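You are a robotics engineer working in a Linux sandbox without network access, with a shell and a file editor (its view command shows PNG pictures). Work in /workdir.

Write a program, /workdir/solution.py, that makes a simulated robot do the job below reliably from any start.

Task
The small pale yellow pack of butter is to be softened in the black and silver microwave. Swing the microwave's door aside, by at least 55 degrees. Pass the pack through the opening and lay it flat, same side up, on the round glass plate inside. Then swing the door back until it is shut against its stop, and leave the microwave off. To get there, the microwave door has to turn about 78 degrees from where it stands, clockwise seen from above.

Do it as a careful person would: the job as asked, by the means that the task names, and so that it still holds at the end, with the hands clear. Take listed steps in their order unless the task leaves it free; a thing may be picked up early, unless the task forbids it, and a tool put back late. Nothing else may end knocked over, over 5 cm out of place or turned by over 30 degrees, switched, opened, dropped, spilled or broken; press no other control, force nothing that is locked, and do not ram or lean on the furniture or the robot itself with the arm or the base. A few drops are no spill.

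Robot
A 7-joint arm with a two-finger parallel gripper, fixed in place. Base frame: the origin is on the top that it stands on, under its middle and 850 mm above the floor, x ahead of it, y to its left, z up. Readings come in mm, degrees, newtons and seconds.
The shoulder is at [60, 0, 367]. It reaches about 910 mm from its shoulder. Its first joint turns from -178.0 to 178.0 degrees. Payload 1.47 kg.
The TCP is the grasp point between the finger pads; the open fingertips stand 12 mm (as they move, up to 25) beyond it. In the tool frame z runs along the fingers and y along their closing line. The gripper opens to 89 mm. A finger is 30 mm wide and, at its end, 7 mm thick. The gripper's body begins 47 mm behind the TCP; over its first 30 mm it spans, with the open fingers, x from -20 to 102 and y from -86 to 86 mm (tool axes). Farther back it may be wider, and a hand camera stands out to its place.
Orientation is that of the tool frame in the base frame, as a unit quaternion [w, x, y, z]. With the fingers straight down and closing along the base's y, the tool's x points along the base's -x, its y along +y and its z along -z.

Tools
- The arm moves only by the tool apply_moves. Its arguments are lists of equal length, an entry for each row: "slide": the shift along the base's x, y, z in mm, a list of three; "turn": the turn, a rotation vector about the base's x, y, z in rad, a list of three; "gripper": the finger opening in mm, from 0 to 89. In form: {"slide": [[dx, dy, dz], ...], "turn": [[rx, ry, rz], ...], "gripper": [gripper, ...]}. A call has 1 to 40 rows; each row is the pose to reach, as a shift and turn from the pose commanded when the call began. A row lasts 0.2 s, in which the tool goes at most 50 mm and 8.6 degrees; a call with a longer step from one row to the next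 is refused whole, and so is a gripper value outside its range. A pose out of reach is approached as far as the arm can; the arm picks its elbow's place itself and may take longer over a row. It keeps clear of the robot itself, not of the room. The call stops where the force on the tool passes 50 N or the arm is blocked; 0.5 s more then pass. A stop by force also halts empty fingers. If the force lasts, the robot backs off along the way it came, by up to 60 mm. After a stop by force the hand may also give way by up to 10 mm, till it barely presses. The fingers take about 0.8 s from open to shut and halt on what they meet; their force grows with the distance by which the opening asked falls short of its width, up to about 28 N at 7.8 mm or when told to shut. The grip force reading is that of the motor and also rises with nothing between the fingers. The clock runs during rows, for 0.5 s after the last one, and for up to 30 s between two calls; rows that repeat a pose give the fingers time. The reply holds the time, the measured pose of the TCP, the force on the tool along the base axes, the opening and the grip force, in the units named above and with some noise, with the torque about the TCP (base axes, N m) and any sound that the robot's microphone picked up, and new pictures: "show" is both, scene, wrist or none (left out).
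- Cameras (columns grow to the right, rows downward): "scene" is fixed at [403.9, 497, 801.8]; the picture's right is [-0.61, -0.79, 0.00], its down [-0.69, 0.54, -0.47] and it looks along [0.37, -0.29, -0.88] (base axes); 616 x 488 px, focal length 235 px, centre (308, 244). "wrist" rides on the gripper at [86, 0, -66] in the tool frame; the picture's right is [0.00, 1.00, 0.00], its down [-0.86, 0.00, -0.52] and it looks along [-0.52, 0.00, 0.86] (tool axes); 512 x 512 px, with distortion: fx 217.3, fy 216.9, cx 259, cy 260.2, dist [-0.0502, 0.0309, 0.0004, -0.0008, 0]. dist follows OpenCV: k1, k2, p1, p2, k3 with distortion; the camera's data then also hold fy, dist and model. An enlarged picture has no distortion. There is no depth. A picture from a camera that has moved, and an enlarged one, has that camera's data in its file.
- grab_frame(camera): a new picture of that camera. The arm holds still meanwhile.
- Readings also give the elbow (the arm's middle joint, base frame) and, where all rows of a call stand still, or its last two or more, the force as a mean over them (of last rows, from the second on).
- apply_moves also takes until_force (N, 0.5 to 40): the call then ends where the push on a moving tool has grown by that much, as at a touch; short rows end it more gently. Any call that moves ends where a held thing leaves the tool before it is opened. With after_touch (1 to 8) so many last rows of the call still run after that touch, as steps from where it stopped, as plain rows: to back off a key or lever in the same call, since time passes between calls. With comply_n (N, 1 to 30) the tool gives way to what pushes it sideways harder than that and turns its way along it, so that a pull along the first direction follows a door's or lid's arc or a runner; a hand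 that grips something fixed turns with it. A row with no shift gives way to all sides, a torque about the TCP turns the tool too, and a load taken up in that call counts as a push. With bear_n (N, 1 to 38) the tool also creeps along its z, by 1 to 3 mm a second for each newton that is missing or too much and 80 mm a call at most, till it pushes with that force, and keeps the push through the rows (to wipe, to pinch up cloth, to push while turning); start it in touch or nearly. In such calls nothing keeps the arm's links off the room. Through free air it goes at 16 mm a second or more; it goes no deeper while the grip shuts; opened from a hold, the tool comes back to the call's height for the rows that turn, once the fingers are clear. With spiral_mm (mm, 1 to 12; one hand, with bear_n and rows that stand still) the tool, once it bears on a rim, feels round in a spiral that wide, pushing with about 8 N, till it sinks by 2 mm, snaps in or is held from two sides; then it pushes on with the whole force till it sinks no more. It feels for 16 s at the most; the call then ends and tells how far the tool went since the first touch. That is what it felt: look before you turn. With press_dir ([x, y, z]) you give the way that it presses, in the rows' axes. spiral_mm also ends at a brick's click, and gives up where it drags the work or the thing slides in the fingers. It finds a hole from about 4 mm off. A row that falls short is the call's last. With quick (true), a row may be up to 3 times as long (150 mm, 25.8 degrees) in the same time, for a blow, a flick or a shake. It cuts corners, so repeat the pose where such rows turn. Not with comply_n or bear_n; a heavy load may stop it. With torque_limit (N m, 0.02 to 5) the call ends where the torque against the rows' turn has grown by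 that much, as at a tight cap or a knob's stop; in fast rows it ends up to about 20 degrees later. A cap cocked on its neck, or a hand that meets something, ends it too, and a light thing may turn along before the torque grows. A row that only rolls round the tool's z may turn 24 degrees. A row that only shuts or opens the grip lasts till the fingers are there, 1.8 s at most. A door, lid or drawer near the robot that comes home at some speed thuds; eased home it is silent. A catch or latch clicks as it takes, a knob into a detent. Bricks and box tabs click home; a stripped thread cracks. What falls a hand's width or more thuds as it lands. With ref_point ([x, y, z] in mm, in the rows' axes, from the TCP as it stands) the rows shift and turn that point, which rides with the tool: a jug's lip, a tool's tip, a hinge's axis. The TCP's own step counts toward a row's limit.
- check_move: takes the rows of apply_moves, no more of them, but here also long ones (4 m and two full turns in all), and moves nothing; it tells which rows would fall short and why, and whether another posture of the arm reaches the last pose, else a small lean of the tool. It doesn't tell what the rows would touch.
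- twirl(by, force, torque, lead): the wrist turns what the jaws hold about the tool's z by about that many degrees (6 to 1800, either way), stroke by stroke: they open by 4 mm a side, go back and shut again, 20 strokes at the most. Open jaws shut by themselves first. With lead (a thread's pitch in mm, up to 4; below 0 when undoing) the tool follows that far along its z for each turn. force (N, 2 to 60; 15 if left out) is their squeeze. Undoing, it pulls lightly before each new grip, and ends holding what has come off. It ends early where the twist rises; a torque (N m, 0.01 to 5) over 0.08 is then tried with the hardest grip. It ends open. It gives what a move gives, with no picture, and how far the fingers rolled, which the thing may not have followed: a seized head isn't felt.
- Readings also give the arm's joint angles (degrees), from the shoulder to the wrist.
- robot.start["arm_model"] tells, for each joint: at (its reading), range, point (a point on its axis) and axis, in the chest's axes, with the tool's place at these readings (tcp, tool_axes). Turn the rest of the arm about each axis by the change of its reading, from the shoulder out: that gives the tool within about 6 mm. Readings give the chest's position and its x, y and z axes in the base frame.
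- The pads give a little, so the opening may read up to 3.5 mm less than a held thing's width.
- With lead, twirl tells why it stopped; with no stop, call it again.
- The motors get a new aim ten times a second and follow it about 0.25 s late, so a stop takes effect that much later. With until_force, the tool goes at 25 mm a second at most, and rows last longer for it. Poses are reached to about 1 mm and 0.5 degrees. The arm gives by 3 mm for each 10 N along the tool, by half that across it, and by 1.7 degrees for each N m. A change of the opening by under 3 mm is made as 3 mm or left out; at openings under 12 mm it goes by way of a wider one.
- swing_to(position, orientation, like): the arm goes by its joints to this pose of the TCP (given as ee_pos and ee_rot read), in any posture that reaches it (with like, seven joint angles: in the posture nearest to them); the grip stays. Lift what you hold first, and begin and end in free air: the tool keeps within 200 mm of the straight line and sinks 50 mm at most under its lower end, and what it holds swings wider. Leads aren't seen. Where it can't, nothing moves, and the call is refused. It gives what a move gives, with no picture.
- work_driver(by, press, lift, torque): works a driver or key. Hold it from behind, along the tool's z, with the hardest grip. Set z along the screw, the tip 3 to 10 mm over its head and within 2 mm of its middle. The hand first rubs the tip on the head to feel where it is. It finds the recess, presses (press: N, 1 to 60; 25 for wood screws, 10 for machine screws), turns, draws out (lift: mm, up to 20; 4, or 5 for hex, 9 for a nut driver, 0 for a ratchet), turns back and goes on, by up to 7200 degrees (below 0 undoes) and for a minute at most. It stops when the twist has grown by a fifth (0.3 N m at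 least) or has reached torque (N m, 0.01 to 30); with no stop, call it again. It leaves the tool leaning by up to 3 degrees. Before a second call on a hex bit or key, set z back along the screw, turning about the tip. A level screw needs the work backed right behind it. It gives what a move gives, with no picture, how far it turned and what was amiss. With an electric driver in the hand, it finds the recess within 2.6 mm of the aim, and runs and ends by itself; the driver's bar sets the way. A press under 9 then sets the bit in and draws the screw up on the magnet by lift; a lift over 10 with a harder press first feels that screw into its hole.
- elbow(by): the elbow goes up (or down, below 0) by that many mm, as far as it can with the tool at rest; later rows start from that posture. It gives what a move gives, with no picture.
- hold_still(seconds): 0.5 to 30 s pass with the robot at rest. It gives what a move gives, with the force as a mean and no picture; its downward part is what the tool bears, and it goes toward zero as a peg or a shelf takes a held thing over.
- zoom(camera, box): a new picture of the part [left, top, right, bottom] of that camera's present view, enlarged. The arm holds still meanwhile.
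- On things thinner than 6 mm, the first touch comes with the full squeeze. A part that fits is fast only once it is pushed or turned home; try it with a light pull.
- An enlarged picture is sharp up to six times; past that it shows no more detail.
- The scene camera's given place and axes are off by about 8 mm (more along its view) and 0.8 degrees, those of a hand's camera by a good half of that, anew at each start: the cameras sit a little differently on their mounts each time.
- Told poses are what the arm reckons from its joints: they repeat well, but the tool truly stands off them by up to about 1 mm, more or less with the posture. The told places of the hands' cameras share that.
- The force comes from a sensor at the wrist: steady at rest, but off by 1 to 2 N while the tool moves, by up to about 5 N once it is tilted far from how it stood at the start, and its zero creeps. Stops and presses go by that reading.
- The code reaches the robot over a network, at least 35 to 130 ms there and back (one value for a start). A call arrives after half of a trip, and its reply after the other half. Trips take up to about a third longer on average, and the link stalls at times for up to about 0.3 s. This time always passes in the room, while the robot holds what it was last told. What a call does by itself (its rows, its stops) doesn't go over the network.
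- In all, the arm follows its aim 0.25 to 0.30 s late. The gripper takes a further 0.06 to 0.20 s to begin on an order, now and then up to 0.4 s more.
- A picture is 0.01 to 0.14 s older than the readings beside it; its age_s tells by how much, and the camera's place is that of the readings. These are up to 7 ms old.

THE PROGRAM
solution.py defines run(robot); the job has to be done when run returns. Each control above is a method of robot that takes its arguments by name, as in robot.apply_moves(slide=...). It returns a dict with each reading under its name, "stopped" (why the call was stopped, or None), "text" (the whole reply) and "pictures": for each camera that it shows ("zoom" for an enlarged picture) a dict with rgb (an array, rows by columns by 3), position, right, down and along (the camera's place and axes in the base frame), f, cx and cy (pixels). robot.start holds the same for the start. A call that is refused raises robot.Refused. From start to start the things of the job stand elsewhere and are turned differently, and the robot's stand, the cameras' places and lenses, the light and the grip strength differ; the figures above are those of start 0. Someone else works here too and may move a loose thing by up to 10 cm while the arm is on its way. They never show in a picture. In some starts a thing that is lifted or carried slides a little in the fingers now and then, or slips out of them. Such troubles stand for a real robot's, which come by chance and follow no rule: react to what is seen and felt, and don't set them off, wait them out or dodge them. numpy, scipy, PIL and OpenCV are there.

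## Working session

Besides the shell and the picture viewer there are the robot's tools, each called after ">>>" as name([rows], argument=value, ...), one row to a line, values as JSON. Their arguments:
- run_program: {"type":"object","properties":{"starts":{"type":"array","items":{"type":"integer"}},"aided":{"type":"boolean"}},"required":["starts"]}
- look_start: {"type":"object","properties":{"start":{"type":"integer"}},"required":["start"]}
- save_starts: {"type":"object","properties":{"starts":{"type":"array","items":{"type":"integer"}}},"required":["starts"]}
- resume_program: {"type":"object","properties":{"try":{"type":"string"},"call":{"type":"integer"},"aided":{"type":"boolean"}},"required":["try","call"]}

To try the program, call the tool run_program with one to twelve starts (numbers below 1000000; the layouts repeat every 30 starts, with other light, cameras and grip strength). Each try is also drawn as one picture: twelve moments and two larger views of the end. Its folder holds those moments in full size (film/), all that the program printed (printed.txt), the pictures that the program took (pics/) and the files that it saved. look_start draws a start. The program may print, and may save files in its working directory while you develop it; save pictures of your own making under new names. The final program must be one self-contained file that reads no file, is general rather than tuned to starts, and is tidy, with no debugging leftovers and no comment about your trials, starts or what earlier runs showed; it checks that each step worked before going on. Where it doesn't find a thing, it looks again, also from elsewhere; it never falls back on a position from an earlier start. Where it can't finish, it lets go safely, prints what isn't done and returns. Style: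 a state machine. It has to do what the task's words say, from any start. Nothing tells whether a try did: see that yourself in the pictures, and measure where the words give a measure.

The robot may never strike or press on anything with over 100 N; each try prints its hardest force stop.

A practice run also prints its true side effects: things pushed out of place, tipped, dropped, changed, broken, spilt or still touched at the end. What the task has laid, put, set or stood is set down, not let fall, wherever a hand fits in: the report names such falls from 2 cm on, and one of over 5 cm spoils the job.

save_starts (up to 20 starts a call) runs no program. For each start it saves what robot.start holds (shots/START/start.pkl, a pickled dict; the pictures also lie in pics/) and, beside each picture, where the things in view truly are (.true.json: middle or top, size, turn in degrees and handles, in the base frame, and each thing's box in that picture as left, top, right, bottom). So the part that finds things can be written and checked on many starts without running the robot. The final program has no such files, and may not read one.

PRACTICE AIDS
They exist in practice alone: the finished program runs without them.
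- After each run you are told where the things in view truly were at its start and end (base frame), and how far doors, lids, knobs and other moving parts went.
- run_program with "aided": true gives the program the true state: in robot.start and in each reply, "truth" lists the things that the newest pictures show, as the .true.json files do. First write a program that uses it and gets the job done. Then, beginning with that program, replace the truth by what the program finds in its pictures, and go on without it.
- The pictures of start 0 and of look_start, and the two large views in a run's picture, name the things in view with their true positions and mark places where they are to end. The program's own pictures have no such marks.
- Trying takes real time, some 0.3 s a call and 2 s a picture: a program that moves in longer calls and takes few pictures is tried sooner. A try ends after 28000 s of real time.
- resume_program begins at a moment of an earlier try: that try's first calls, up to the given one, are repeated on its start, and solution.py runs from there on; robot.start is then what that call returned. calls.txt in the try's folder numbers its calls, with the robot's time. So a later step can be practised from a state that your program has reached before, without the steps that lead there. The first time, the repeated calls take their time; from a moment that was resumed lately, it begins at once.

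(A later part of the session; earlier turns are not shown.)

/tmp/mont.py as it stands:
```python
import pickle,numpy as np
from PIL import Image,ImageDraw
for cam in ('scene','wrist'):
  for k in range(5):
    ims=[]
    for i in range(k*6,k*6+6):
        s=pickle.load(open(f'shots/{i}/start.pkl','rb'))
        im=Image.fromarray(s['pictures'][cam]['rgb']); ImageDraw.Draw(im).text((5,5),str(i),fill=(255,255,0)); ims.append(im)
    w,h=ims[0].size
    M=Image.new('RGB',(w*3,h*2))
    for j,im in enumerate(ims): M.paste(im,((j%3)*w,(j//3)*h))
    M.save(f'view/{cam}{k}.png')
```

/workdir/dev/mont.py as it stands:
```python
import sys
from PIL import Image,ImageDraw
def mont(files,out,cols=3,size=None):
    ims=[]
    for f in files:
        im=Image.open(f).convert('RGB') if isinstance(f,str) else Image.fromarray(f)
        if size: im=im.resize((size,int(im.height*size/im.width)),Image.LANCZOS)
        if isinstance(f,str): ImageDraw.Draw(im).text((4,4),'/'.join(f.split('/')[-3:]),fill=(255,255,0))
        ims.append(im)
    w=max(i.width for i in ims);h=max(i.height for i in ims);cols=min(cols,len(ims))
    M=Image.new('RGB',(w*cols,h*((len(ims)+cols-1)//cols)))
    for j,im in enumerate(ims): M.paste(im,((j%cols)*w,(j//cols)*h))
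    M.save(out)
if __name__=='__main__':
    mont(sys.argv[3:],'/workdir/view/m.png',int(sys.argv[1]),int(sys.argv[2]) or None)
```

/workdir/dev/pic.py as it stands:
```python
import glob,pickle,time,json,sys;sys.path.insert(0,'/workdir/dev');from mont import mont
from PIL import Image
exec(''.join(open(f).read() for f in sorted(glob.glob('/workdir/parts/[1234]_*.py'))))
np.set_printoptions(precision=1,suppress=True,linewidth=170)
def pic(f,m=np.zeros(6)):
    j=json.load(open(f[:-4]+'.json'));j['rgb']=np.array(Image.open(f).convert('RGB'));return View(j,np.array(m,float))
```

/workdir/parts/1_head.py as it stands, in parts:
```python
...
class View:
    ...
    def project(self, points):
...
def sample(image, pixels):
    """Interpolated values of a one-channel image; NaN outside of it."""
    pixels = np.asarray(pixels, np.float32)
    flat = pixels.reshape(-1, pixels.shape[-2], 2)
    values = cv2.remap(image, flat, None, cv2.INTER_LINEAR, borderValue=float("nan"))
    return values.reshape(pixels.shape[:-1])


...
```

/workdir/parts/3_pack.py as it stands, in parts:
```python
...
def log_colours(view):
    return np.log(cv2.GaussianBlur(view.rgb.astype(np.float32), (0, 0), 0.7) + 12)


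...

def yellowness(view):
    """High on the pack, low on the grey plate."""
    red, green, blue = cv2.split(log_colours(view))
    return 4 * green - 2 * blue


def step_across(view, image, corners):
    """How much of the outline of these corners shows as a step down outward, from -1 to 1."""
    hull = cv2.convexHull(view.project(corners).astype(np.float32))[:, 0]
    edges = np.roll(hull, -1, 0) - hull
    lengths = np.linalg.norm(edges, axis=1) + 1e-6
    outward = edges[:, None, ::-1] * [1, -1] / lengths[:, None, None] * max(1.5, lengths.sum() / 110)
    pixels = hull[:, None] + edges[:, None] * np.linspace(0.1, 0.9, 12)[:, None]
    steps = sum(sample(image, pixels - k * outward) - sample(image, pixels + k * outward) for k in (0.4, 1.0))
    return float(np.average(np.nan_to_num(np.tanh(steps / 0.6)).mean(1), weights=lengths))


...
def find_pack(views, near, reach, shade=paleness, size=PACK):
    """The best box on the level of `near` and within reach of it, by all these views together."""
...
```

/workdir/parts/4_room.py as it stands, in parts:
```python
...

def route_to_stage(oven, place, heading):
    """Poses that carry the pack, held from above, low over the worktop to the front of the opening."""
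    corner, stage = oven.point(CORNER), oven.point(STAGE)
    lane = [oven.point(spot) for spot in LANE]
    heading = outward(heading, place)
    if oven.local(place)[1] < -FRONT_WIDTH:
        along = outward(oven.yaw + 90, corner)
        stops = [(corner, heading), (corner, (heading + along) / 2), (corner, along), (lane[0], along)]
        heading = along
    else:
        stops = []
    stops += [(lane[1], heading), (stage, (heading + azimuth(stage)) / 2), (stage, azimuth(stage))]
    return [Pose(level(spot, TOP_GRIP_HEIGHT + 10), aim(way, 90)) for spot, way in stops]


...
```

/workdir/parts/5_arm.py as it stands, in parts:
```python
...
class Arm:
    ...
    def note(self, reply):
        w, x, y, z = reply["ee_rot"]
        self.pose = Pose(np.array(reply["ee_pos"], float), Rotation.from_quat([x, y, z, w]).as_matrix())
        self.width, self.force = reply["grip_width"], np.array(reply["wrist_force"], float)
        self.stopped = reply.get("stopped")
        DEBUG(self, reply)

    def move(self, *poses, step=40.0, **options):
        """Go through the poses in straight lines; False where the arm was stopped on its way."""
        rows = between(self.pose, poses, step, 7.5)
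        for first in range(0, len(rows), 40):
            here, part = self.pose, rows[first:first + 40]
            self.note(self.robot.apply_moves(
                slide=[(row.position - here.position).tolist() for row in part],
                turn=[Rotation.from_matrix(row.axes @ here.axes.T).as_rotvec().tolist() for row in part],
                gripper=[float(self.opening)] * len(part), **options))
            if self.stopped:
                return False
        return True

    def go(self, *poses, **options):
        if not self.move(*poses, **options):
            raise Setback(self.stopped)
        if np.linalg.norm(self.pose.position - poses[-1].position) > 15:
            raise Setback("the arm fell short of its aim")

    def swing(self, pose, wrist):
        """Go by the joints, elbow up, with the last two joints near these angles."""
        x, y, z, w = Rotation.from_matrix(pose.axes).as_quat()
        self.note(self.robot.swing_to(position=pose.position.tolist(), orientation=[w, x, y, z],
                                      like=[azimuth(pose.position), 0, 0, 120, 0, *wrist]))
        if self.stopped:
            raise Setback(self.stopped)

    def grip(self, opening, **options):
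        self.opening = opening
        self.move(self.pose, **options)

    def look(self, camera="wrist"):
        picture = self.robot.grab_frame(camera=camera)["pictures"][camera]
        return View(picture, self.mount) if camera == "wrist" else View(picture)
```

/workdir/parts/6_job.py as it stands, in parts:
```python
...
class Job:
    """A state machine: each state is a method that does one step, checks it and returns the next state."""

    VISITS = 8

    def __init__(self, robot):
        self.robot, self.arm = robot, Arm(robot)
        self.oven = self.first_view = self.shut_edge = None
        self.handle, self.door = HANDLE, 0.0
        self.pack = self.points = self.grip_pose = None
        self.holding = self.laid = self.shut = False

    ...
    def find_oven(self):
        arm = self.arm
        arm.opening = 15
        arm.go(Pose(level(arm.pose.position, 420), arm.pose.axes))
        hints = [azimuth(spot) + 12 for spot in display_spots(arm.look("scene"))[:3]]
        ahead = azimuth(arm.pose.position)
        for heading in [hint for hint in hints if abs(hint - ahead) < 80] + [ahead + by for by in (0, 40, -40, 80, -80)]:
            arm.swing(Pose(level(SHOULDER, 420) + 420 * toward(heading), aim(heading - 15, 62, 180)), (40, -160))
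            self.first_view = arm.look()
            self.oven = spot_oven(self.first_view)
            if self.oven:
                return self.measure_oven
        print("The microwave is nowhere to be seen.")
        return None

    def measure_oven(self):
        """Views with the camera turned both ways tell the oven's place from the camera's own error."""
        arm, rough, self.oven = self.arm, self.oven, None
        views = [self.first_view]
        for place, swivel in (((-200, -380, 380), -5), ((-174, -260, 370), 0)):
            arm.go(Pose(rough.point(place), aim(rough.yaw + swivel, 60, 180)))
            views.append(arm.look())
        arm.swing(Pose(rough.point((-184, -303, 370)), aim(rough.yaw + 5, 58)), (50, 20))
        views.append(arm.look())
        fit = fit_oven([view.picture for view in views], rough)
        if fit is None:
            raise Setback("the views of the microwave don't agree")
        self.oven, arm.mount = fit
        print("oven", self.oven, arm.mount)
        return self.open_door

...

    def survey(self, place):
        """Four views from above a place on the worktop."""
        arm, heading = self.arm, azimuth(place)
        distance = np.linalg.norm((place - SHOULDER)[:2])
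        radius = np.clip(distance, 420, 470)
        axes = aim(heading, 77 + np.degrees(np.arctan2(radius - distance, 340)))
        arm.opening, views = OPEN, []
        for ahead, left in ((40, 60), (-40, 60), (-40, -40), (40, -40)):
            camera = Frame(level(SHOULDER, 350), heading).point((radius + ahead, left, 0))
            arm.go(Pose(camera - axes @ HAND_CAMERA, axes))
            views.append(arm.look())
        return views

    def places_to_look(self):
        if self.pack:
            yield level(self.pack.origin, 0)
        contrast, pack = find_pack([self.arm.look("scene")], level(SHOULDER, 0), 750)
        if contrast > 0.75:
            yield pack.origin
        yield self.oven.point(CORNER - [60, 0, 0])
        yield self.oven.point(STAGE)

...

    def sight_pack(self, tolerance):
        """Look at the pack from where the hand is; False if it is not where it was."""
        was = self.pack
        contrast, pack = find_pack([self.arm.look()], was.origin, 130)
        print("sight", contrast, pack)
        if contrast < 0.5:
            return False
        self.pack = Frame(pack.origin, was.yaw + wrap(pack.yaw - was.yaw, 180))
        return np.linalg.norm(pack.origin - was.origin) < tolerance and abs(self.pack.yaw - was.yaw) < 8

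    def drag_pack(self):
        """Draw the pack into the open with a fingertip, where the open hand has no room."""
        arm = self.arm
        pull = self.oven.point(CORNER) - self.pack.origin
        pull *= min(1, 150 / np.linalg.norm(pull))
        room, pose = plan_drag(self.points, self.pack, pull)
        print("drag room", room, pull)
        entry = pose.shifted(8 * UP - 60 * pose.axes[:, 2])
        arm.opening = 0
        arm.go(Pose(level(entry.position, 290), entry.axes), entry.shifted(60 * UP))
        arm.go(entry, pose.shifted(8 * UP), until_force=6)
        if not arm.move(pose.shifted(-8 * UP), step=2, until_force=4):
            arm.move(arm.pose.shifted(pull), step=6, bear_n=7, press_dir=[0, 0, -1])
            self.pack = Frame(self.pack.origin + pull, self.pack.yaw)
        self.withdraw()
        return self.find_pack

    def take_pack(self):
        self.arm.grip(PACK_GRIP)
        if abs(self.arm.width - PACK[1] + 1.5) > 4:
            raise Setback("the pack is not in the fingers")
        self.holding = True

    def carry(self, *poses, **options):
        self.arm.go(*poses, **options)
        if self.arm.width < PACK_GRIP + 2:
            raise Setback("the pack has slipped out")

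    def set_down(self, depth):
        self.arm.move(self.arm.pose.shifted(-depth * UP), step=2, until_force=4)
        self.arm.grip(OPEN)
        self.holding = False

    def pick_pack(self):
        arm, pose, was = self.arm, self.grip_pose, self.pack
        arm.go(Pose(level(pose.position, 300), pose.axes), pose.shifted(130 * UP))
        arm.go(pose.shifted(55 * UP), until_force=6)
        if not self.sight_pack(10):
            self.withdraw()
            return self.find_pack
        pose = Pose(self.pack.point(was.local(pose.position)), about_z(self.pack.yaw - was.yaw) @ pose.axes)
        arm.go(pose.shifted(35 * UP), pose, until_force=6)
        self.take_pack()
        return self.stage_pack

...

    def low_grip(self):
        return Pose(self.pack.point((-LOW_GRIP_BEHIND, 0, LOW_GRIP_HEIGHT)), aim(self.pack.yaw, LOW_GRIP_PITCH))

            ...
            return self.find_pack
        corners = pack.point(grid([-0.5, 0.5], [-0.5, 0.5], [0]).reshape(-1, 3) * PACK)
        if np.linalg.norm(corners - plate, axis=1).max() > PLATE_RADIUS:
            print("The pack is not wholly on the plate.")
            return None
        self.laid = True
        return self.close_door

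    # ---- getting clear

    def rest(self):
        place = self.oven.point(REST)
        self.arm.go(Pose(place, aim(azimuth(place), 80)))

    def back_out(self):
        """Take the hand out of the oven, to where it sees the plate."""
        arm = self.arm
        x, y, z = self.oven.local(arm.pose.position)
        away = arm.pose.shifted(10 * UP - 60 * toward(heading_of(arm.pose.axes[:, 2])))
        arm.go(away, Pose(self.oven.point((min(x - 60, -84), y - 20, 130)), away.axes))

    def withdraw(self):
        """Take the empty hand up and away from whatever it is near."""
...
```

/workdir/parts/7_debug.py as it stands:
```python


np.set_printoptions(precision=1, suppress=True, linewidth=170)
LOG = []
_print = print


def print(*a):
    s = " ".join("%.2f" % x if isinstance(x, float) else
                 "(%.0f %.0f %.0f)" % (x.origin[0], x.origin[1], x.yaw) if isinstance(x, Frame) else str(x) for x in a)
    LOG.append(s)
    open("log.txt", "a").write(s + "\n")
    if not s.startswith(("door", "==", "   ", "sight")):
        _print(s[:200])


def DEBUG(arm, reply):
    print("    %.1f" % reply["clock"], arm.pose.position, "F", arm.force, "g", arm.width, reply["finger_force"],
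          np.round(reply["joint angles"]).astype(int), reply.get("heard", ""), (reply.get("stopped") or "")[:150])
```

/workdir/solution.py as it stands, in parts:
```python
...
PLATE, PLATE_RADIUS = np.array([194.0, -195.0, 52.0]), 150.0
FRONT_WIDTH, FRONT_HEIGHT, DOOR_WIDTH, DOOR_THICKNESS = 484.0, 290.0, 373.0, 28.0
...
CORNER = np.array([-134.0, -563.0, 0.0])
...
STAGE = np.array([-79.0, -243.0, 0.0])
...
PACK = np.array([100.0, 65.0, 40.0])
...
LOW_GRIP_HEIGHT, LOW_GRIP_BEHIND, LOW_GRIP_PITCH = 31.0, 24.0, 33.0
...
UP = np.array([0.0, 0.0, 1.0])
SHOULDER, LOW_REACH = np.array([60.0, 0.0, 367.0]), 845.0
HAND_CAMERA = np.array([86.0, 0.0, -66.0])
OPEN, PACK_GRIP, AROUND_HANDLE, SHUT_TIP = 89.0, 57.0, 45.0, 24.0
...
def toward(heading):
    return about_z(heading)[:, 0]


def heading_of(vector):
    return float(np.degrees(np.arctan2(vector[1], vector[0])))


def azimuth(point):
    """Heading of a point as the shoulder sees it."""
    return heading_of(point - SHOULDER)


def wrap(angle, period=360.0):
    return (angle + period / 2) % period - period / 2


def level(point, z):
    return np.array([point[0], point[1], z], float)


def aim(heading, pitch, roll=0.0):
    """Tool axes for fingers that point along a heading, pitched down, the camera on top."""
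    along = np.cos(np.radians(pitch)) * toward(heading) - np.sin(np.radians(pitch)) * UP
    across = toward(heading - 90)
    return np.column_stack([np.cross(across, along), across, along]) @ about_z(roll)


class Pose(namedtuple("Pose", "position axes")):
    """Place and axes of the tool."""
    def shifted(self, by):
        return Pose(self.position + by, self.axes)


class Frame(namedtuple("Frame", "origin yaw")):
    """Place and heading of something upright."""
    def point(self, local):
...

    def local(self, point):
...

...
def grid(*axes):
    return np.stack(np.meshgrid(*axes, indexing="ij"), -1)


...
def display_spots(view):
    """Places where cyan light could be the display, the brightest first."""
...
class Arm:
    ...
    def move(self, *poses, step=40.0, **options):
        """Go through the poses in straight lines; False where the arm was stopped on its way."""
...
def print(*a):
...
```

```bash
cd /workdir && python3 - <<'EOF'
import re
def sub(f,a,b,n=1):
    s=open(f).read();assert a in s,(f,a);open(f,'w').write(s.replace(a,b) if n==0 else s.replace(a,b,n))
def cut(f,a,b,new):
    s=open(f).read();i=s.index(a);j=s.index(b,i);open(f,'w').write(s[:i]+new+s[j:])
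cut('parts/3_pack.py','def yellowness','def step_across','''def brightness(view):
    """High on the pack, lower on the grey plate."""
    return 3 * log_colours(view)[..., 1]


''')
cut('parts/5_arm.py','    def swing','        if self.stopped:\n            raise','''    def swing(self, pose):
        """Go by the joints through free air, into the plain posture with the elbow up."""
        x, y, z, w = Rotation.from_matrix(pose.axes).as_quat()
        heading = azimuth(pose.position)
        posture = [heading, 0, 0, 120, 0, 40, wrap(heading - heading_of(pose.axes[:, 0]))]
        self.note(self.robot.swing_to(position=pose.position.tolist(), orientation=[w, x, y, z], like=posture))
''')
J='parts/6_job.py'
sub(J,', (40, -160))',')');sub(J,', (50, 20))',')')
cut(J,'    def survey','    def places_to_look','''    def survey(self, place):
        """Four views from above a place on the worktop."""
        arm, views = self.arm, []
        distance = np.linalg.norm((place - SHOULDER)[:2])
        radius = np.clip(distance, 420, 470)
        pitch = max(66, 77 + np.degrees(np.arctan2(radius - distance, 340)))
        arm.grip(OPEN)
        for ahead, left in ((40, 60), (-40, 60), (-40, -40), (40, -40)):
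            camera = Frame(level(SHOULDER, 350), azimuth(place)).point((radius + ahead, left, 0))
            axes = aim(azimuth(camera), pitch)
            arm.swing(Pose(camera - axes @ HAND_CAMERA, axes))
            views.append(arm.look())
        return views

''')
sub(J,'''        arm.go(Pose(level(pose.position, 300), pose.axes), pose.shifted(130 * UP))
''','''        arm.swing(Pose(level(pose.position, 300), pose.axes))
        arm.go(pose.shifted(130 * UP))
''')
sub(J,'''        pose = Pose(self.pack.point(was.local''','''        if self.staged():
            return self.regrip_pack
        pose = Pose(self.pack.point(was.local''')
sub(J,'''        pull = self.oven.point(CORNER) - self.pack.origin
''','''        pull = self.oven.point(CORNER if beside(self.oven, self.pack.origin) else STAGE) - self.pack.origin
''')
sub('parts/4_room.py','if oven.local(place)[1] < -FRONT_WIDTH:','if beside(oven, place):')
sub('parts/4_room.py','def route_to_stage','''def beside(oven, place):
    return oven.local(place)[1] < -FRONT_WIDTH


def route_to_stage''')
cut(J,'    def low_grip','    # ---- getting clear','''    def staged(self):
        """Whether the pack lies before the opening and points at the plate."""
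        stage = self.oven.point(STAGE)
        return (np.linalg.norm(self.pack.origin - stage) < 30
                and abs(wrap(self.pack.yaw - azimuth(stage) + 4, 180)) < 14)

    def low_grip(self):
        heading = azimuth(self.pack.origin)
        pack = Frame(self.pack.origin, heading + wrap(self.pack.yaw - heading, 180))
        return Pose(pack.point((-LOW_GRIP_BEHIND, 0, LOW_GRIP_HEIGHT)), aim(pack.yaw, LOW_GRIP_PITCH))

    def regrip_pack(self):
        arm, heading = self.arm, azimuth(self.pack.origin)
        back = 50 * UP - 40 * toward(heading)
        ready = self.low_grip().shifted(back)
        arm.go(Pose(level(arm.pose.position, 85), arm.pose.axes), Pose(ready.position, aim(heading, 60)), ready)
        self.sight_pack(0)
        if not (self.seen and self.staged()):
            self.withdraw()
            return self.find_pack
        arm.go(self.low_grip().shifted(0.6 * back), self.low_grip(), until_force=6)
        self.take_pack()
        return self.lay_pack

    def lay_pack(self):
        arm, plate = self.arm, self.oven.point(PLATE)
        heading = azimuth(plate)
        distance = min(np.linalg.norm((plate - SHOULDER)[:2]) - LOW_GRIP_BEHIND, LOW_REACH)
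        height = PLATE[2] + LOW_GRIP_HEIGHT + 15
        inside = Pose(level(SHOULDER, height) + distance * toward(heading), aim(heading, LOW_GRIP_PITCH))
        before = Pose(self.oven.point((-60, self.oven.local(inside.position)[1], height)), inside.axes)
        self.carry(Pose(level(arm.pose.position, height), arm.pose.axes), before, inside, step=20)
        self.set_down(20)
        return self.check_pack

    def check_pack(self):
        self.back_out()
        plate = self.oven.point(PLATE)
        contrast, pack = find_pack([self.arm.look()], plate, 150, brightness)
        print("inside", contrast, pack and (self.oven.local(pack.origin) - PLATE))
        if contrast > 0.45:
            self.pack = pack
            corners = pack.point(grid([-0.5, 0.5], [-0.5, 0.5], [0]).reshape(-1, 3) * PACK)
            if np.linalg.norm(corners - plate, axis=1).max() > PLATE_RADIUS - 15:
                return self.push_pack
            self.laid = True
        self.withdraw()
        return self.close_door if self.laid else self.find_pack

    def push_pack(self):
        """Slide a pack that lies short of the plate's middle further in."""
        arm, plate = self.arm, self.oven.point(PLATE)
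        way = toward(heading_of(plate - self.pack.origin))
        axes = aim(azimuth(plate), LOW_GRIP_PITCH)
        arm.opening = 35
        arm.go(Pose(self.pack.origin - 95 * way + LOW_GRIP_HEIGHT * UP, axes), until_force=8)
        arm.go(Pose(plate - 105 * way + LOW_GRIP_HEIGHT * UP, axes), until_force=12)
        return self.check_pack

''')
cut(J,'    def sight_pack','    def drag_pack','''    def sight_pack(self):
        """Look at the pack again from where the hand is; False if it isn't there."""
        was = self.pack
        contrast, pack = find_pack([self.arm.look()], was.origin, 130)
        print("sight", contrast, pack)
        if contrast > 0.5:
            self.pack = Frame(pack.origin, was.yaw + wrap(pack.yaw - was.yaw, 180))
        return contrast > 0.5

''')
sub(J,"        if not self.sight_pack(10):","        if not self.sight_pack() or np.linalg.norm(self.pack.origin - was.origin) > 10 or abs(self.pack.yaw - was.yaw) > 8:")
sub(J,"        self.sight_pack(0)\n        if not (self.seen and self.staged()):","        if not (self.sight_pack() and self.staged()):")
sub(J,'''        self.withdraw()
        if self.laid:
            return self.close_door
''','''        if self.arm.pose.axes[2, 0] > 0.7 and not self.laid:
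            return self.check_pack
        self.withdraw()
        if self.laid:
            return self.close_door
''')
sub(J,"(min(x - 60, -84), y - 20, 130)), away.axes))","(-84, y - 20, 130)), away.axes))")
sub(J,"        arm.go(away, Pose(self.oven.point((-84","        arm.go(*[away][:int(x > -30)], Pose(self.oven.point((-84")
sub(J,"VISITS = 8","VISITS = 10")
EOF
cat parts/*.py > solution.py; python3 -c "import solution"
```

```text
(no output)
```

>>> run_program(starts=[60,81,63,64])

```text
start 60: the program ran to its end; ended at 112 s after 112 calls; force stops 0; side effects: none; picture: runs/012_start60/film.png
truly, at the start (base frame, mm): microwave door middle [668.0, 406.0, 151.0], turned to 0.0 degrees (shut 0.0, open 100.0); butter pack middle [478.0, 23.0, 20.0], turned 0.0 degrees; microwave plate top [848.0, 398.0, 52.0], turned -90.0 degrees; microwave time dial middle [643.0, 162.0, 157.0], turned to -0.0 degrees (shut 0.0, open 330.0); microwave start button middle [652.0, 140.0, 49.0], slid to -0.0 (shut 0.0, open 2.0); microwave stop button middle [652.0, 184.0, 49.0], slid to -0.0 (shut 0.0, open 2.0); sandwich press plate middle [320.0, -233.0, 93.0], turned to -0.0 degrees (shut 0.0, open 100.0)
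truly, at the end (base frame, mm): microwave door middle [474.0, 541.0, 151.0], turned to 78.2 degrees (shut 0.0, open 100.0); butter pack middle [478.0, 23.0, 20.0], turned 0.0 degrees; microwave plate top [848.0, 398.0, 52.0], turned -90.0 degrees; microwave time dial middle [643.0, 162.0, 157.0], turned to -0.0 degrees (shut 0.0, open 330.0); sandwich press plate middle [320.0, -233.0, 93.0], turned to -0.0 degrees (shut 0.0, open 100.0); microwave start button middle [652.0, 140.0, 49.0], slid to -0.0 (shut 0.0, open 2.0); microwave stop button middle [652.0, 184.0, 49.0], slid to -0.0 (shut 0.0, open 2.0); sandwich press middle [320.0, -256.0, 34.0], turned -180.0 degrees
truly, parts that move: microwave door turns from 0 (shut) to 100 (open) degrees: 0 at the start, 0 to 78.2 on the way, 78.2 at the end; microwave time dial turns from 0 (shut) to 330 (open) degrees: -0 at the start, -0 to -0 on the way, -0 at the end; microwave start button slides from 0 (shut) to 2 (open) mm: -0 at the start, -0 to -0 on the way, -0 at the end; microwave stop button slides from 0 (shut) to 2 (open) mm: -0 at the start, -0 to -0 on the way, -0 at the end; sandwich press plate turns from 0 (shut) to 100 (open) degrees: -0 at the start, -0 to -0 on the way, -0 at the end; microwave turntable turns from 0 (shut) to 90 (open) degrees: 0 at the start, 0 to 0 on the way, 0 at the end; odds unit top drawer slides from 0 (shut) to 410 (open) mm: 0 at the start, 0 to 0 on the way, 0 at the end; rice cooker heat dial turns from 210 (shut) to 0 (open) degrees: 210 at the start, 210 to 210 on the way, 210 at the end
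oven (655 591 -0) [-0.7 -4.6  1.7  0.  -0.6  0.1]
find_pack: it found no way there; nothing moved
find_pack: it found no way there; nothing moved
find_pack: it found no way there; nothing moved
find_pack: it found no way there; nothing moved
find_pack: it found no way there; nothing moved
find_pack: it found no way there; nothing moved
find_pack: it found no way there; nothing moved
find_pack: it found no way there; nothing moved
find_pack: it found no way there; nothing moved
find_pack: it found no way there; nothing moved
Not done: the pack is not on the plate.
Not done: the door is not shut.

start 81: the program ran to its end; ended at 171 s after 78 calls; force stops 0; side effects: none; picture: runs/012_start81/film.png
truly, at the start (base frame, mm): microwave door middle [795.0, -221.0, 151.0], turned to 0.0 degrees (shut 0.0, open 100.0); butter pack middle [248.0, -342.0, 20.0], turned 133.0 degrees; sandwich press plate middle [97.0, -426.0, 93.0], turned to -0.0 degrees (shut 0.0, open 100.0); sandwich press middle [81.0, -443.0, 34.0], turned 135.0 degrees; sandwich press plug middle [63.0, -743.0, 170.0], turned 135.0 degrees; sage pot middle [-85.0, -283.0, 98.0], turned 135.0 degrees; sandwich press cord middle [53.0, -665.0, 32.0]; microwave time dial middle [604.0, -376.0, 157.0], turned to -0.0 degrees (shut 0.0, open 330.0); rice cooker heat dial middle [459.0, -654.0, 52.0], turned to 210.0 degrees (shut 210.0, open 0.0)
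truly, at the end (base frame, mm): microwave door middle [795.0, -221.0, 151.0], turned to 0.0 degrees (shut 0.0, open 100.0); microwave time dial middle [604.0, -376.0, 157.0], turned to -0.0 degrees (shut 0.0, open 330.0); microwave stop button middle [626.0, -367.0, 49.0], slid to -0.0 (shut 0.0, open 2.0); microwave start button middle [595.0, -398.0, 49.0], slid to -0.0 (shut 0.0, open 2.0)
truly, parts that move: microwave door turns from 0 (shut) to 100 (open) degrees: 0 at the start, 0 to 77.8 on the way, 0 at the end; sandwich press plate turns from 0 (shut) to 100 (open) degrees: -0 at the start, -0 to -0 on the way, -0 at the end; microwave time dial turns from 0 (shut) to 330 (open) degrees: -0 at the start, -0 to -0 on the way, -0 at the end; rice cooker heat dial turns from 210 (shut) to 0 (open) degrees: 210 at the start, 210 to 210 on the way, 210 at the end; microwave stop button slides from 0 (shut) to 2 (open) mm: -0 at the start, -0 to -0 on the way, -0 at the end; microwave start button slides from 0 (shut) to 2 (open) mm: -0 at the start, -0 to -0 on the way, -0 at the end; microwave turntable turns from 0 (shut) to 90 (open) degrees: 0 at the start, 0 to 0.1 on the way, 0.1 at the end; sandwich press switch turns from -7 (shut) to 7 (open) degrees: -7 at the start, -7 to -7 on the way, -7 at the end
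oven (915 -77 -45) [1.1 1.4 2.1 0.1 0.1 0.5]
pack 0.81 (248 -341 134)
room 0.00
drag room 6.82 [146.  -34.4   0. ]
pack 0.98 (382 -374 131)
room 18.00
inside 0.75 [-48.9 -20.    0. ]
gap 3.00 4.00

start 63: the program ran to its end; ended at 159 s after 76 calls; force stops 0; side effects: none; picture: runs/012_start63/film.png
truly, at the start (base frame, mm): microwave door middle [760.0, -185.0, 151.0], turned to 0.0 degrees (shut 0.0, open 100.0); butter pack middle [298.0, -459.0, 20.0], turned 48.0 degrees; microwave time dial middle [569.0, -340.0, 157.0], turned to -0.0 degrees (shut 0.0, open 330.0); microwave stop button middle [591.0, -331.0, 49.0], slid to -0.0 (shut 0.0, open 2.0)
truly, at the end (base frame, mm): microwave door middle [760.0, -185.0, 151.0], turned to 0.0 degrees (shut 0.0, open 100.0); microwave time dial middle [569.0, -340.0, 157.0], turned to -0.0 degrees (shut 0.0, open 330.0); microwave stop button middle [591.0, -331.0, 49.0], slid to -0.0 (shut 0.0, open 2.0); microwave start button middle [559.0, -362.0, 49.0], slid to -0.0 (shut 0.0, open 2.0)
truly, parts that move: microwave door turns from 0 (shut) to 100 (open) degrees: 0 at the start, 0 to 78.1 on the way, 0 at the end; microwave time dial turns from 0 (shut) to 330 (open) degrees: -0 at the start, -0 to -0 on the way, -0 at the end; microwave stop button slides from 0 (shut) to 2 (open) mm: -0 at the start, -0 to -0 on the way, -0 at the end; microwave start button slides from 0 (shut) to 2 (open) mm: -0 at the start, -0 to -0 on the way, -0 at the end; microwave turntable turns from 0 (shut) to 90 (open) degrees: 0 at the start, 0 to 0 on the way, -0 at the end; rice cooker heat dial turns from 210 (shut) to 0 (open) degrees: 210 at the start, 210 to 210 on the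 way, 210 at the end; sandwich press plate turns from 0 (shut) to 100 (open) degrees: -0 at the start, -0 to -0 on the way, -0 at the end; sandwich press switch turns from -7 (shut) to 7 (open) degrees: -7 at the start, -7 to -7 on the way, -7 at the end
oven (882 -44 -45) [ 0.3 -4.5  2.4  0.1  0.1 -0.1]
pack 0.96 (297 -458 48)
room 0.00
drag room 25.66 [ 90.7 112.5   0. ]
pack 0.99 (384 -353 49)
room 18.00
inside 0.49 [-6.2 -7.   0. ]
gap 0.00 1.00

start 64: the program ran to its end; ended at 29 s after 41 calls; force stops 0; side effects: none; picture: runs/012_start64/film.png
truly, at the start (base frame, mm): microwave door middle [406.0, -668.0, 151.0], turned to 0.0 degrees (shut 0.0, open 100.0); butter pack middle [57.0, -286.0, 20.0], turned 33.0 degrees; microwave time dial middle [162.0, -643.0, 157.0], turned to -0.0 degrees (shut 0.0, open 330.0); microwave start button middle [140.0, -652.0, 49.0], slid to -0.0 (shut 0.0, open 2.0); sandwich press plate middle [-233.0, -320.0, 93.0], turned to -0.0 degrees (shut 0.0, open 100.0); microwave stop button middle [184.0, -652.0, 49.0], slid to -0.0 (shut 0.0, open 2.0); sandwich press switch middle [-119.0, -210.0, 28.0], turned to -7.0 degrees (shut -7.0, open 7.0); rice cooker heat dial middle [-137.0, -737.0, 52.0], turned to 210.0 degrees (shut 210.0, open 0.0); sandwich press middle [-256.0, -320.0, 34.0], turned 90.0 degrees
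truly, at the end (base frame, mm): microwave door middle [406.0, -668.0, 151.0], turned to 0.0 degrees (shut 0.0, open 100.0); butter pack middle [57.0, -286.0, 20.0], turned 33.0 degrees; microwave time dial middle [162.0, -643.0, 157.0], turned to -0.0 degrees (shut 0.0, open 330.0); sandwich press plate middle [-233.0, -320.0, 93.0], turned to -0.0 degrees (shut 0.0, open 100.0); microwave start button middle [140.0, -652.0, 49.0], slid to -0.0 (shut 0.0, open 2.0); microwave stop button middle [184.0, -652.0, 49.0], slid to -0.0 (shut 0.0, open 2.0)
truly, parts that move: microwave door turns from 0 (shut) to 100 (open) degrees: 0 at the start, 0 to 0 on the way, 0 at the end; microwave time dial turns from 0 (shut) to 330 (open) degrees: -0 at the start, -0 to -0 on the way, -0 at the end; microwave start button slides from 0 (shut) to 2 (open) mm: -0 at the start, -0 to -0 on the way, -0 at the end; sandwich press plate turns from 0 (shut) to 100 (open) degrees: -0 at the start, -0 to -0 on the way, -0 at the end; microwave stop button slides from 0 (shut) to 2 (open) mm: -0 at the start, -0 to -0 on the way, -0 at the end; sandwich press switch turns from -7 (shut) to 7 (open) degrees: -7 at the start, -7 to -7 on the way, -7 at the end; rice cooker heat dial turns from 210 (shut) to 0 (open) degrees: 210 at the start, 210 to 210 on the way, 210 at the end
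find_oven: it found no way there; nothing moved
find_oven: it found no way there; nothing moved
find_oven: it found no way there; nothing moved
find_oven: it found no way there; nothing moved
find_oven: it found no way there; nothing moved
find_oven: it found no way there; nothing moved
find_oven: it found no way there; nothing moved
find_oven: it found no way there; nothing moved
find_oven: it found no way there; nothing moved
find_oven: it found no way there; nothing moved
Not done: the pack is not on the plate.
```

```bash
cd /workdir && sed -n 24,42p runs/012_start60/log.txt | cut -c1-150; head -8 runs/012_start64/log.txt | cut -c1-150; echo; sed -n '/== check_pack/,$p' runs/012_start81/log.txt | cut -c1-150; grep -A8 '== find_pack' runs/012_start81/log.txt | cut -c1-150
```

```text
    35.2 [429.5 299.7 380.1] F [-0.1 -0.2  0.1] g 44.90 0.10 [ 28  -8  10 120   2  58  -1]  
== find_pack
    37.3 [429.7 299.6 380. ] F [ 0.  -0.1 -0.1] g 88.80 0.10 [ 28  -8  10 120   2  58  -1]  
    38.7 [455.3  71.1 266.4] F [ 0.  -0.3 -0.1] g 88.80 0.10 [ 10 -17   0 149   0  35  -1]  
    40.3 [375.5  66.1 265.6] F [ 0.1 -0.1 -0.1] g 88.80 0.10 [-18 -40  31 162  29  44 -22]  
find_pack: it found no way there; nothing moved
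== recover
    41.8 [375.9  66.1 266.8] F [ 0.2  0.  -0.1] g 45.20 0.00 [-18 -40  31 161  29  44 -22]  
    43.0 [375.6  65.5 319.8] F [ 0.3 -0.3 -0.2] g 45.20 0.00 [-16 -44  25 155  23  54 -19]  
== find_pack
    45.5 [375.8  65.6 319.4] F [ 0.1 -0.1 -0.3] g 88.40 0.10 [-16 -44  25 155  23  54 -19]  
    46.8 [455.9  71.4 266.4] F [-0.4 -0.2 -0.1] g 88.40 0.00 [ 10 -16   0 149   0  35  -1]  
    48.2 [375.4  65.7 266.6] F [-0.2  0.1 -0.2] g 88.40 0.00 [-17 -40  31 162  29  44 -22]  
find_pack: it found no way there; nothing moved
== recover
    49.8 [375.6  65.7 266.7] F [ 0.2 -0.1  0. ] g 44.90 0.00 [-17 -40  31 162  29  44 -22]  
    50.9 [375.6  66.  319.9] F [ 0.1  0.1 -0.2] g 44.90 0.00 [-16 -44  25 156  23  54 -19]  
== find_pack
    53.0 [375.7  66.  319.9] F [ 0.   0.2 -0.1] g 88.80 0.00 [-16 -44  25 156  23  54 -19]  
    0.0 [  13.  -461.3  292. ] F [0. 0. 0.] g 88.80 0.10 [-95   1  -1 122   0  57  84]  
== find_oven
    1.4 [  13.5 -460.4  420. ] F [ 0.2 -0.1 -0.1] g 15.10 0.10 [-93  -3  -2 106   0  78  84]  
find_oven: it found no way there; nothing moved
== recover
    2.8 [  13.4 -460.7  420. ] F [ 0.1 -0.1  0. ] g 45.10 0.10 [-93  -3  -2 106   0  78  84]  
== find_oven
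    4.2 [  13.4 -460.7  419.9] F [ 0.2 -0.1  0. ] g 15.10 0.00 [-93  -3  -2 106   0  78  84]  

== check_pack
    138.3 [ 682.1 -192.4  129.2] F [ 0.2 -0.8  0.2] g 88.80 0.10 [ -6  50 -10 119   6 -44   8]  
inside 0.75 [-48.9 -20.    0. ]
    140.2 [ 585.3 -161.7  199.9] F [ 0.2 -0.4 -0.2] g 88.80 0.00 [-12  17  -7 141  -7 -18   7]  
    142.6 [ 550.6 -127.3  379.4] F [ 0.2 -0.3 -0.1] g 88.80 0.00 [-28  -2  14 114   1  58  -1]  
== close_door
    146.2 [647.2 140.9 320.9] F [ 0.4  0.  -0.1] g 45.10 0.10 [ 12  46  15  51 -22 100 145]  
    150.5 [645.9 142.6 227.2] F [ 0.1 -0.2  0.1] g 45.10 0.00 [  9  47  16  65 -23  87 150]  
    151.9 [646.1 141.8 227.3] F [ 1.6 -1.6  0.1] g 12.00 28.10 [  9  47  16  65 -23  87 150]  
    154.9 [580.4  14.  227. ] F [ 5.6 -0.8 -0.2] g 12.00 27.70 [ -6  21  16 108 -28  62 124]  
door 54.1 pull 5.7 [ -38.2 -344.4  228. ]
    158.1 [ 572.4 -131.   227. ] F [-2.9  0.  -1.3] g 12.00 28.10 [-20  14  11 119 -31  43  88]  
door 29.9 pull -2.8 [ -38.3 -345.5  228. ]
    161.1 [ 617.1 -256.3  227.1] F [-1.7 -1.7 -4.9] g 12.00 27.80 [-35  24  14 109 -29  33  51]  
door 7.9 pull -2.4 [ -38.4 -346.5  228. ]
    165.3 [ 644.8 -296.4  227.6] F [-6.   0.  -3.1] g 12.00 28.20 [-39  31  16  99 -26  34  37] click 
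door -0.1 pull -4.2 [ -38.4 -347.   228. ]
    167.5 [ 644.9 -296.4  227.8] F [ 0.4 -0.1  0. ] g 44.90 0.00 [-39  31  16  99 -26  35  37]  
    168.8 [ 645.9 -295.9  322.7] F [ 0.2 -0.1  0. ] g 44.90 0.10 [-41  24  19  93 -19  46  30]  
== check_door
gap 3.00 4.00
    170.9 [ 550.2 -127.   379.9] F [ 0.3 -0.3  0.3] g 44.90 0.00 [-42  -3  27 114   1  58  -1]  
== find_pack
    45.6 [ 550.7 -127.3  379.5] F [ 0.4 -0.2  0.2] g 88.80 0.00 [-16  -2   1 113   0  59   0]  
    47.0 [ 284.2 -314.   273.7] F [-0.2 -0.3 -0.1] g 88.80 0.00 [-52 -17  -2 146  -1  44   0]  
    48.5 [ 245.6 -244.4  273.4] F [ 0.2 -0.1  0.1] g 88.80 0.20 [-30 -38 -23 158 -18  51  15]  
    49.8 [ 174.8 -282.   273.7] F [ 0.2 -0.1 -0.1] g 88.80 0.00 [-50 -37 -18 159 -14  51  11]  
    51.2 [ 212.7 -353.2  273.5] F [-0.1  0.   0.2] g 88.80 0.00 [-66 -17  -1 146   0  44   0]  
pack 0.81 (248 -341 134)
room 0.00
== drag_pack
--
== find_pack
    80.0 [ 414.9 -293.7  317.7] F [-0.2  0.2  0.1] g 88.80 0.10 [-67   8  50 120 -54  79  38]  
    81.8 [ 397.9 -300.5  260.1] F [ 0.3 -0.2  0. ] g 88.80 0.10 [-41  -8   0 145   0  25   0]  
    83.5 [ 344.2 -241.4  260.5] F [ 0.2 -0.4 -0.1] g 88.80 0.10 [ -7 -30 -36 158 -32  32  23]  
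    85.5 [ 280.3 -299.   260.2] F [ 0.3 -0.1 -0.1] g 88.80 0.00 [-19 -30 -38 158 -34  32  24]  
    87.0 [ 332.8 -359.1  260.1] F [ 0.2 -0.4 -0.1] g 88.80 0.00 [-51  -8  -2 145   0  25   0]  
pack 0.98 (382 -374 131)
room 18.00
== pick_pack
```

```bash
cd /workdir && ls runs/012_start81/pics/*wrist.png | tail -2; python3 dev/mont.py 4 380 $(ls runs/012_start81/pics/*wrist.png | sed -n '6p') $(ls runs/012_start81/pics/*wrist.png | tail -2) $(ls runs/012_start63/pics/*wrist.png | tail -2 | head -1)
```

```text
runs/012_start81/pics/084_wrist.png
runs/012_start81/pics/099_wrist.png
```

View /workdir/view/m.png

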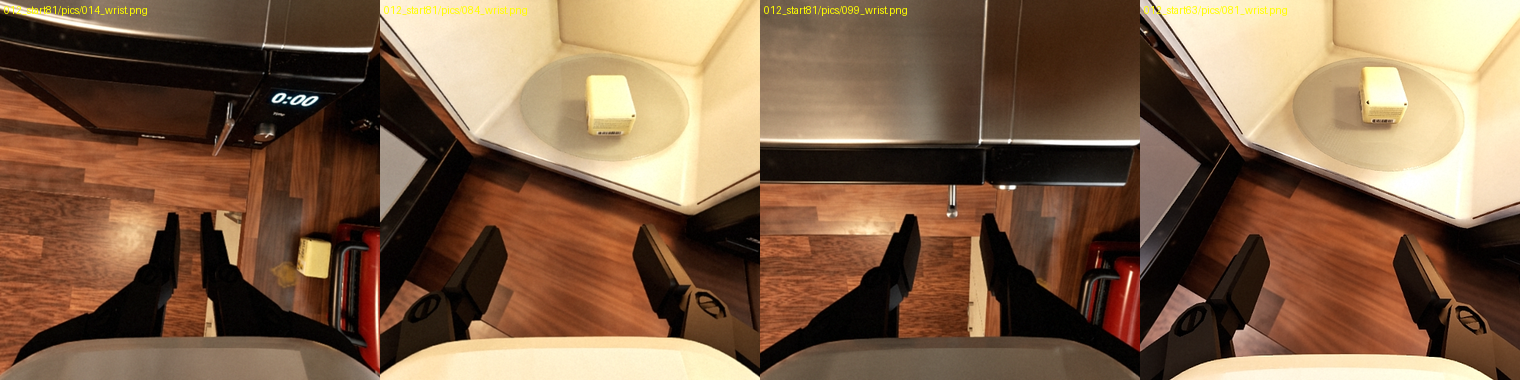

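```bash
cd /workdir && cat parts/[1-5]*.py parts/7_debug.py > solution.py && cat >> solution.py <<'EOF'
def run(robot):
    arm=Arm(robot);arm.opening=15
    arm.go(Pose(level(arm.pose.position,420),arm.pose.axes))
    hints=[azimuth(s)+12 for s in display_spots(arm.look("scene"))[:3]];print(hints)
    h=hints[0] if hints else azimuth(arm.pose.position)
    P=lambda sw,roll,h=h:Pose(level(SHOULDER,420)+420*toward(h),aim(h+sw,62,roll))
    for name,p in (('direct',P(-15,180)),('out',P(0,0)),('after out',P(-15,180)),('half',P(-15,90)),('half2',P(-15,-90)),('again',P(-15,180))):
        try: arm.swing(p);print(name,'ok',LOG[-1][-40:])
        except robot.Refused as e: print(name,e)
EOF
```

```text
(no output)
```

>>> run_program(starts=[64], aided=true)

```text
start 64: the program ran to its end; ended at 12 s after 8 calls; force stops 0; side effects: none; picture: runs/013_start64/film.png
truly, at the start (base frame, mm): microwave door middle [406.0, -668.0, 151.0], turned to 0.0 degrees (shut 0.0, open 100.0); butter pack middle [57.0, -286.0, 20.0], turned 33.0 degrees; microwave time dial middle [162.0, -643.0, 157.0], turned to -0.0 degrees (shut 0.0, open 330.0); microwave start button middle [140.0, -652.0, 49.0], slid to -0.0 (shut 0.0, open 2.0); sandwich press plate middle [-233.0, -320.0, 93.0], turned to -0.0 degrees (shut 0.0, open 100.0); microwave stop button middle [184.0, -652.0, 49.0], slid to -0.0 (shut 0.0, open 2.0); sandwich press switch middle [-119.0, -210.0, 28.0], turned to -7.0 degrees (shut -7.0, open 7.0); rice cooker heat dial middle [-137.0, -737.0, 52.0], turned to 210.0 degrees (shut 210.0, open 0.0); sandwich press middle [-256.0, -320.0, 34.0], turned 90.0 degrees
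truly, at the end (base frame, mm): microwave door middle [406.0, -668.0, 151.0], turned to 0.0 degrees (shut 0.0, open 100.0); butter pack middle [57.0, -286.0, 20.0], turned 33.0 degrees; microwave time dial middle [162.0, -643.0, 157.0], turned to -0.0 degrees (shut 0.0, open 330.0); sandwich press plate middle [-233.0, -320.0, 93.0], turned to -0.0 degrees (shut 0.0, open 100.0)
truly, parts that move: microwave door turns from 0 (shut) to 100 (open) degrees: 0 at the start, 0 to 0 on the way, 0 at the end; microwave time dial turns from 0 (shut) to 330 (open) degrees: -0 at the start, -0 to -0 on the way, -0 at the end; microwave start button slides from 0 (shut) to 2 (open) mm: -0 at the start, -0 to -0 on the way, -0 at the end; sandwich press plate turns from 0 (shut) to 100 (open) degrees: -0 at the start, -0 to -0 on the way, -0 at the end; microwave stop button slides from 0 (shut) to 2 (open) mm: -0 at the start, -0 to -0 on the way, -0 at the end; sandwich press switch turns from -7 (shut) to 7 (open) degrees: -7 at the start, -7 to -7 on the way, -7 at the end; rice cooker heat dial turns from 210 (shut) to 0 (open) degrees: 210 at the start, 210 to 210 on the way, 210 at the end
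[]
direct it found no way there; nothing moved
out ok .10 0.00 [-94 -32  -2 142  -2  42   1]  
after out it found no way there; nothing moved
half ok .10 0.20 [-94 -31   2 140 -10  45 114]  
half2 ok .10 0.10 [-90 -31  -2 140 -14  45 -64]  
again it found no way there; nothing moved
```

```bash
cd /workdir && cat parts/[1-5]*.py parts/7_debug.py > solution.py && cat >> solution.py <<'EOF'
def run(robot):
    arm=Arm(robot);arm.opening=15
    arm.go(Pose(level(arm.pose.position,420),arm.pose.axes))
    h0=azimuth(arm.pose.position)
    P=lambda sw,roll,h,r=420:Pose(level(SHOULDER,420)+r*toward(h),aim(h+sw,62,roll))
    for sw,dh,r in((-15,0,420),(-30,0,420),(-15,20,420),(-15,40,420),(-15,0,450),(-30,20,450),(-45,0,420)):
        arm.swing(P(0,0,h0))
        try: arm.swing(P(sw,180,h0+dh,r));print(sw,dh,r,'ok',LOG[-1][-40:])
        except robot.Refused as e: print(sw,dh,r,e)
    arm.swing(P(0,0,h0))
    print(arm.move(P(0,-90,h0),P(-15,180,h0)),LOG[-1])
EOF
```

```text
(no output)
```

>>> run_program(starts=[64], aided=true)

```text
start 64: the program ran to its end; ended at 52 s after 17 calls; force stops 0; side effects: none; picture: runs/014_start64/film.png
truly, at the start (base frame, mm): microwave door middle [406.0, -668.0, 151.0], turned to 0.0 degrees (shut 0.0, open 100.0); butter pack middle [57.0, -286.0, 20.0], turned 33.0 degrees; microwave time dial middle [162.0, -643.0, 157.0], turned to -0.0 degrees (shut 0.0, open 330.0); microwave start button middle [140.0, -652.0, 49.0], slid to -0.0 (shut 0.0, open 2.0); sandwich press plate middle [-233.0, -320.0, 93.0], turned to -0.0 degrees (shut 0.0, open 100.0); microwave stop button middle [184.0, -652.0, 49.0], slid to -0.0 (shut 0.0, open 2.0); sandwich press switch middle [-119.0, -210.0, 28.0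], turned to -7.0 degrees (shut -7.0, open 7.0); rice cooker heat dial middle [-137.0, -737.0, 52.0], turned to 210.0 degrees (shut 210.0, open 0.0); sandwich press middle [-256.0, -320.0, 34.0], turned 90.0 degrees
truly, at the end (base frame, mm): microwave door middle [406.0, -668.0, 151.0], turned to 0.0 degrees (shut 0.0, open 100.0); butter pack middle [57.0, -286.0, 20.0], turned 33.0 degrees; microwave time dial middle [162.0, -643.0, 157.0], turned to -0.0 degrees (shut 0.0, open 330.0); sandwich press plate middle [-233.0, -320.0, 93.0], turned to -0.0 degrees (shut 0.0, open 100.0)
truly, parts that move: microwave door turns from 0 (shut) to 100 (open) degrees: 0 at the start, 0 to 0 on the way, 0 at the end; microwave time dial turns from 0 (shut) to 330 (open) degrees: -0 at the start, -0 to -0 on the way, -0 at the end; microwave start button slides from 0 (shut) to 2 (open) mm: -0 at the start, -0 to -0 on the way, -0 at the end; sandwich press plate turns from 0 (shut) to 100 (open) degrees: -0 at the start, -0 to -0 on the way, -0 at the end; microwave stop button slides from 0 (shut) to 2 (open) mm: -0 at the start, -0 to -0 on the way, -0 at the end; sandwich press switch turns from -7 (shut) to 7 (open) degrees: -7 at the start, -7 to -7 on the way, -7 at the end; rice cooker heat dial turns from 210 (shut) to 0 (open) degrees: 210 at the start, 210 to 210 on the way, 210 at the end
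-15 0 420 it found no way there; nothing moved
-30 0 420 ok 0 [ -88  -29   -1  137  -22   51 -132]  
-15 20 420 ok 0 [ -45  -34  -22  139  -31   50 -141]  
-15 40 420 ok 0 [ -32  -33  -17  140  -27   48 -144]  
-15 0 450 ok 0 [ -90  -25   -2  136  -14   43 -154]  
-30 20 450 ok 0 [ -68  -23   -1  133  -23   49 -132]  
-45 0 420 ok 0 [ -85  -25    0  132  -27   59 -113]  
True     52.4 [  17.4 -418.   420.4] F [0.  0.2 0.2] g 15.10 0.10 [ -77  -32  -13  139  -23   48 -147]
```

```bash
cd /workdir && cat > /tmp/d.py <<'EOF'
exec(open('/workdir/dev/pic.py').read())
C=[('runs/011_start81/pics/081_wrist.png',[0.7,1.4,2.4,0,.2,.3],(915,-76,-45)),('runs/012_start81/pics/084_wrist.png',[0.7,1.4,2.4,0,.2,.3],(915,-76,-45)),('runs/009_start21/pics/048_wrist.png',np.zeros(6),(915,-76,-45)),('runs/012_start63/pics/081_wrist.png',[.3,-4.5,2.4,.1,.1,-.1],(882,-44,-45))]
ims=[]
for f,m,o in C:
  P=Frame(level(o,0),o[2]).point(PLATE);v=pic(f,m)
  c,p=find_pack([v],P,180,brightness)
  px=lambda q:v.rgb[tuple(v.project(q).round().astype(int)[::-1])]
  print(f,px(p.point((0,0,40))),px(p.point((-50,0,25))),px(p.point((0,-70,0))),px(p.point((0,70,0))))
  L=lambda v:log_colours(v)
  out=[]
  for sh in (brightness,lambda v:6*L(v)[...,1]-3*L(v)[...,2],lambda v:8*L(v)[...,1]-6*L(v)[...,0],lambda v:8*L(v)[...,1]-2*L(v)[...,0]-2*L(v)[...,2],lambda v:6*L(v)[...,1]):
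    find_pack([v],P,150,sh);out.append([(round(float(c),2),p and int(np.linalg.norm(p.origin-P))) for c,p in find_pack.all[:2]])
  print(out)
  ims.append(cv2.resize(cv2.getRectSubPix(v.rgb,(180,180),tuple(v.project(P))),(380,380),interpolation=cv2.INTER_CUBIC))
mont(ims,'view/m.png',4)
o=Frame(np.array([915,-77,0.]),-45);m=[1.1,1.4,2.1,.1,.1,.5]
for f in('017','099'):
    v=pic(f'runs/012_start81/pics/{f}_wrist.png',m);across=np.arange(-12,14,1.)
    print(sample(v.rgb[...,0].astype('f4'),v.project(o.point(grid(across,np.arange(-325,-275,2),[290])[:,:,0]))).mean(1).round().astype(int))
EOF
ls runs/012_start81/pics/*wrist.png | head -8 | tr '\n' ' '; sed -i 's/for f in(.017.,/for f in("017",/' /tmp/d.py; python3 /tmp/d.py
```

```text
runs/012_start81/pics/000_wrist.png runs/012_start81/pics/005_wrist.png runs/012_start81/pics/007_wrist.png runs/012_start81/pics/009_wrist.png runs/012_start81/pics/012_wrist.png runs/012_start81/pics/014_wrist.png runs/012_start81/pics/017_wrist.png runs/012_start81/pics/034_wrist.png runs/011_start81/pics/081_wrist.png [255 255 223] [254 253 216] [193 167 125] [255 234 165]
[[(0.62, 57), (0.24, 180)], [(0.32, 122), (0.23, 198)], [(0.72, 58), (0.42, 111)], [(0.63, 57), (0.34, 112)], [(0.74, 53), (0.38, 111)]]
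runs/012_start81/pics/084_wrist.png [255 255 197] [255 255 188] [178 151 116] [234 207 147]
[[(0.74, 51), (0.28, 191)], [(0.67, 51), (0.21, 185)], [(0.78, 51), (0.31, 175)], [(0.83, 51), (0.32, 175)], [(0.86, 51), (0.39, 114)]]
runs/009_start21/pics/048_wrist.png [255 241 177] [254 240 175] [166 153 144] [211 179 147]
[[(0.7, 56), (0.27, 187)], [(0.86, 56), (0.3, 186)], [(0.64, 59), (0.3, 182)], [(0.86, 56), (0.43, 189)], [(0.84, 56), (0.35, 185)]]
runs/012_start63/pics/081_wrist.png [255 255 201] [255 255 196] [167 136 101] [247 221 167]
[[(0.49, 10), (0.26, 159)], [(0.33, 10), (0.29, 152)], [(0.52, 17), (0.38, 109)], [(0.49, 16), (0.28, 108)], [(0.49, 17), (0.28, 158)]]
[185 179 179 177 179 177 176 172 171 173 181 181 182 181 174 108  76  75  20  20  20  19  20  19  19  19]
[185 187 184 184 184 183 180 176 179 185 188 188 188 182 174  79  77  49  21  20  20  20  20  21  21  21]
```

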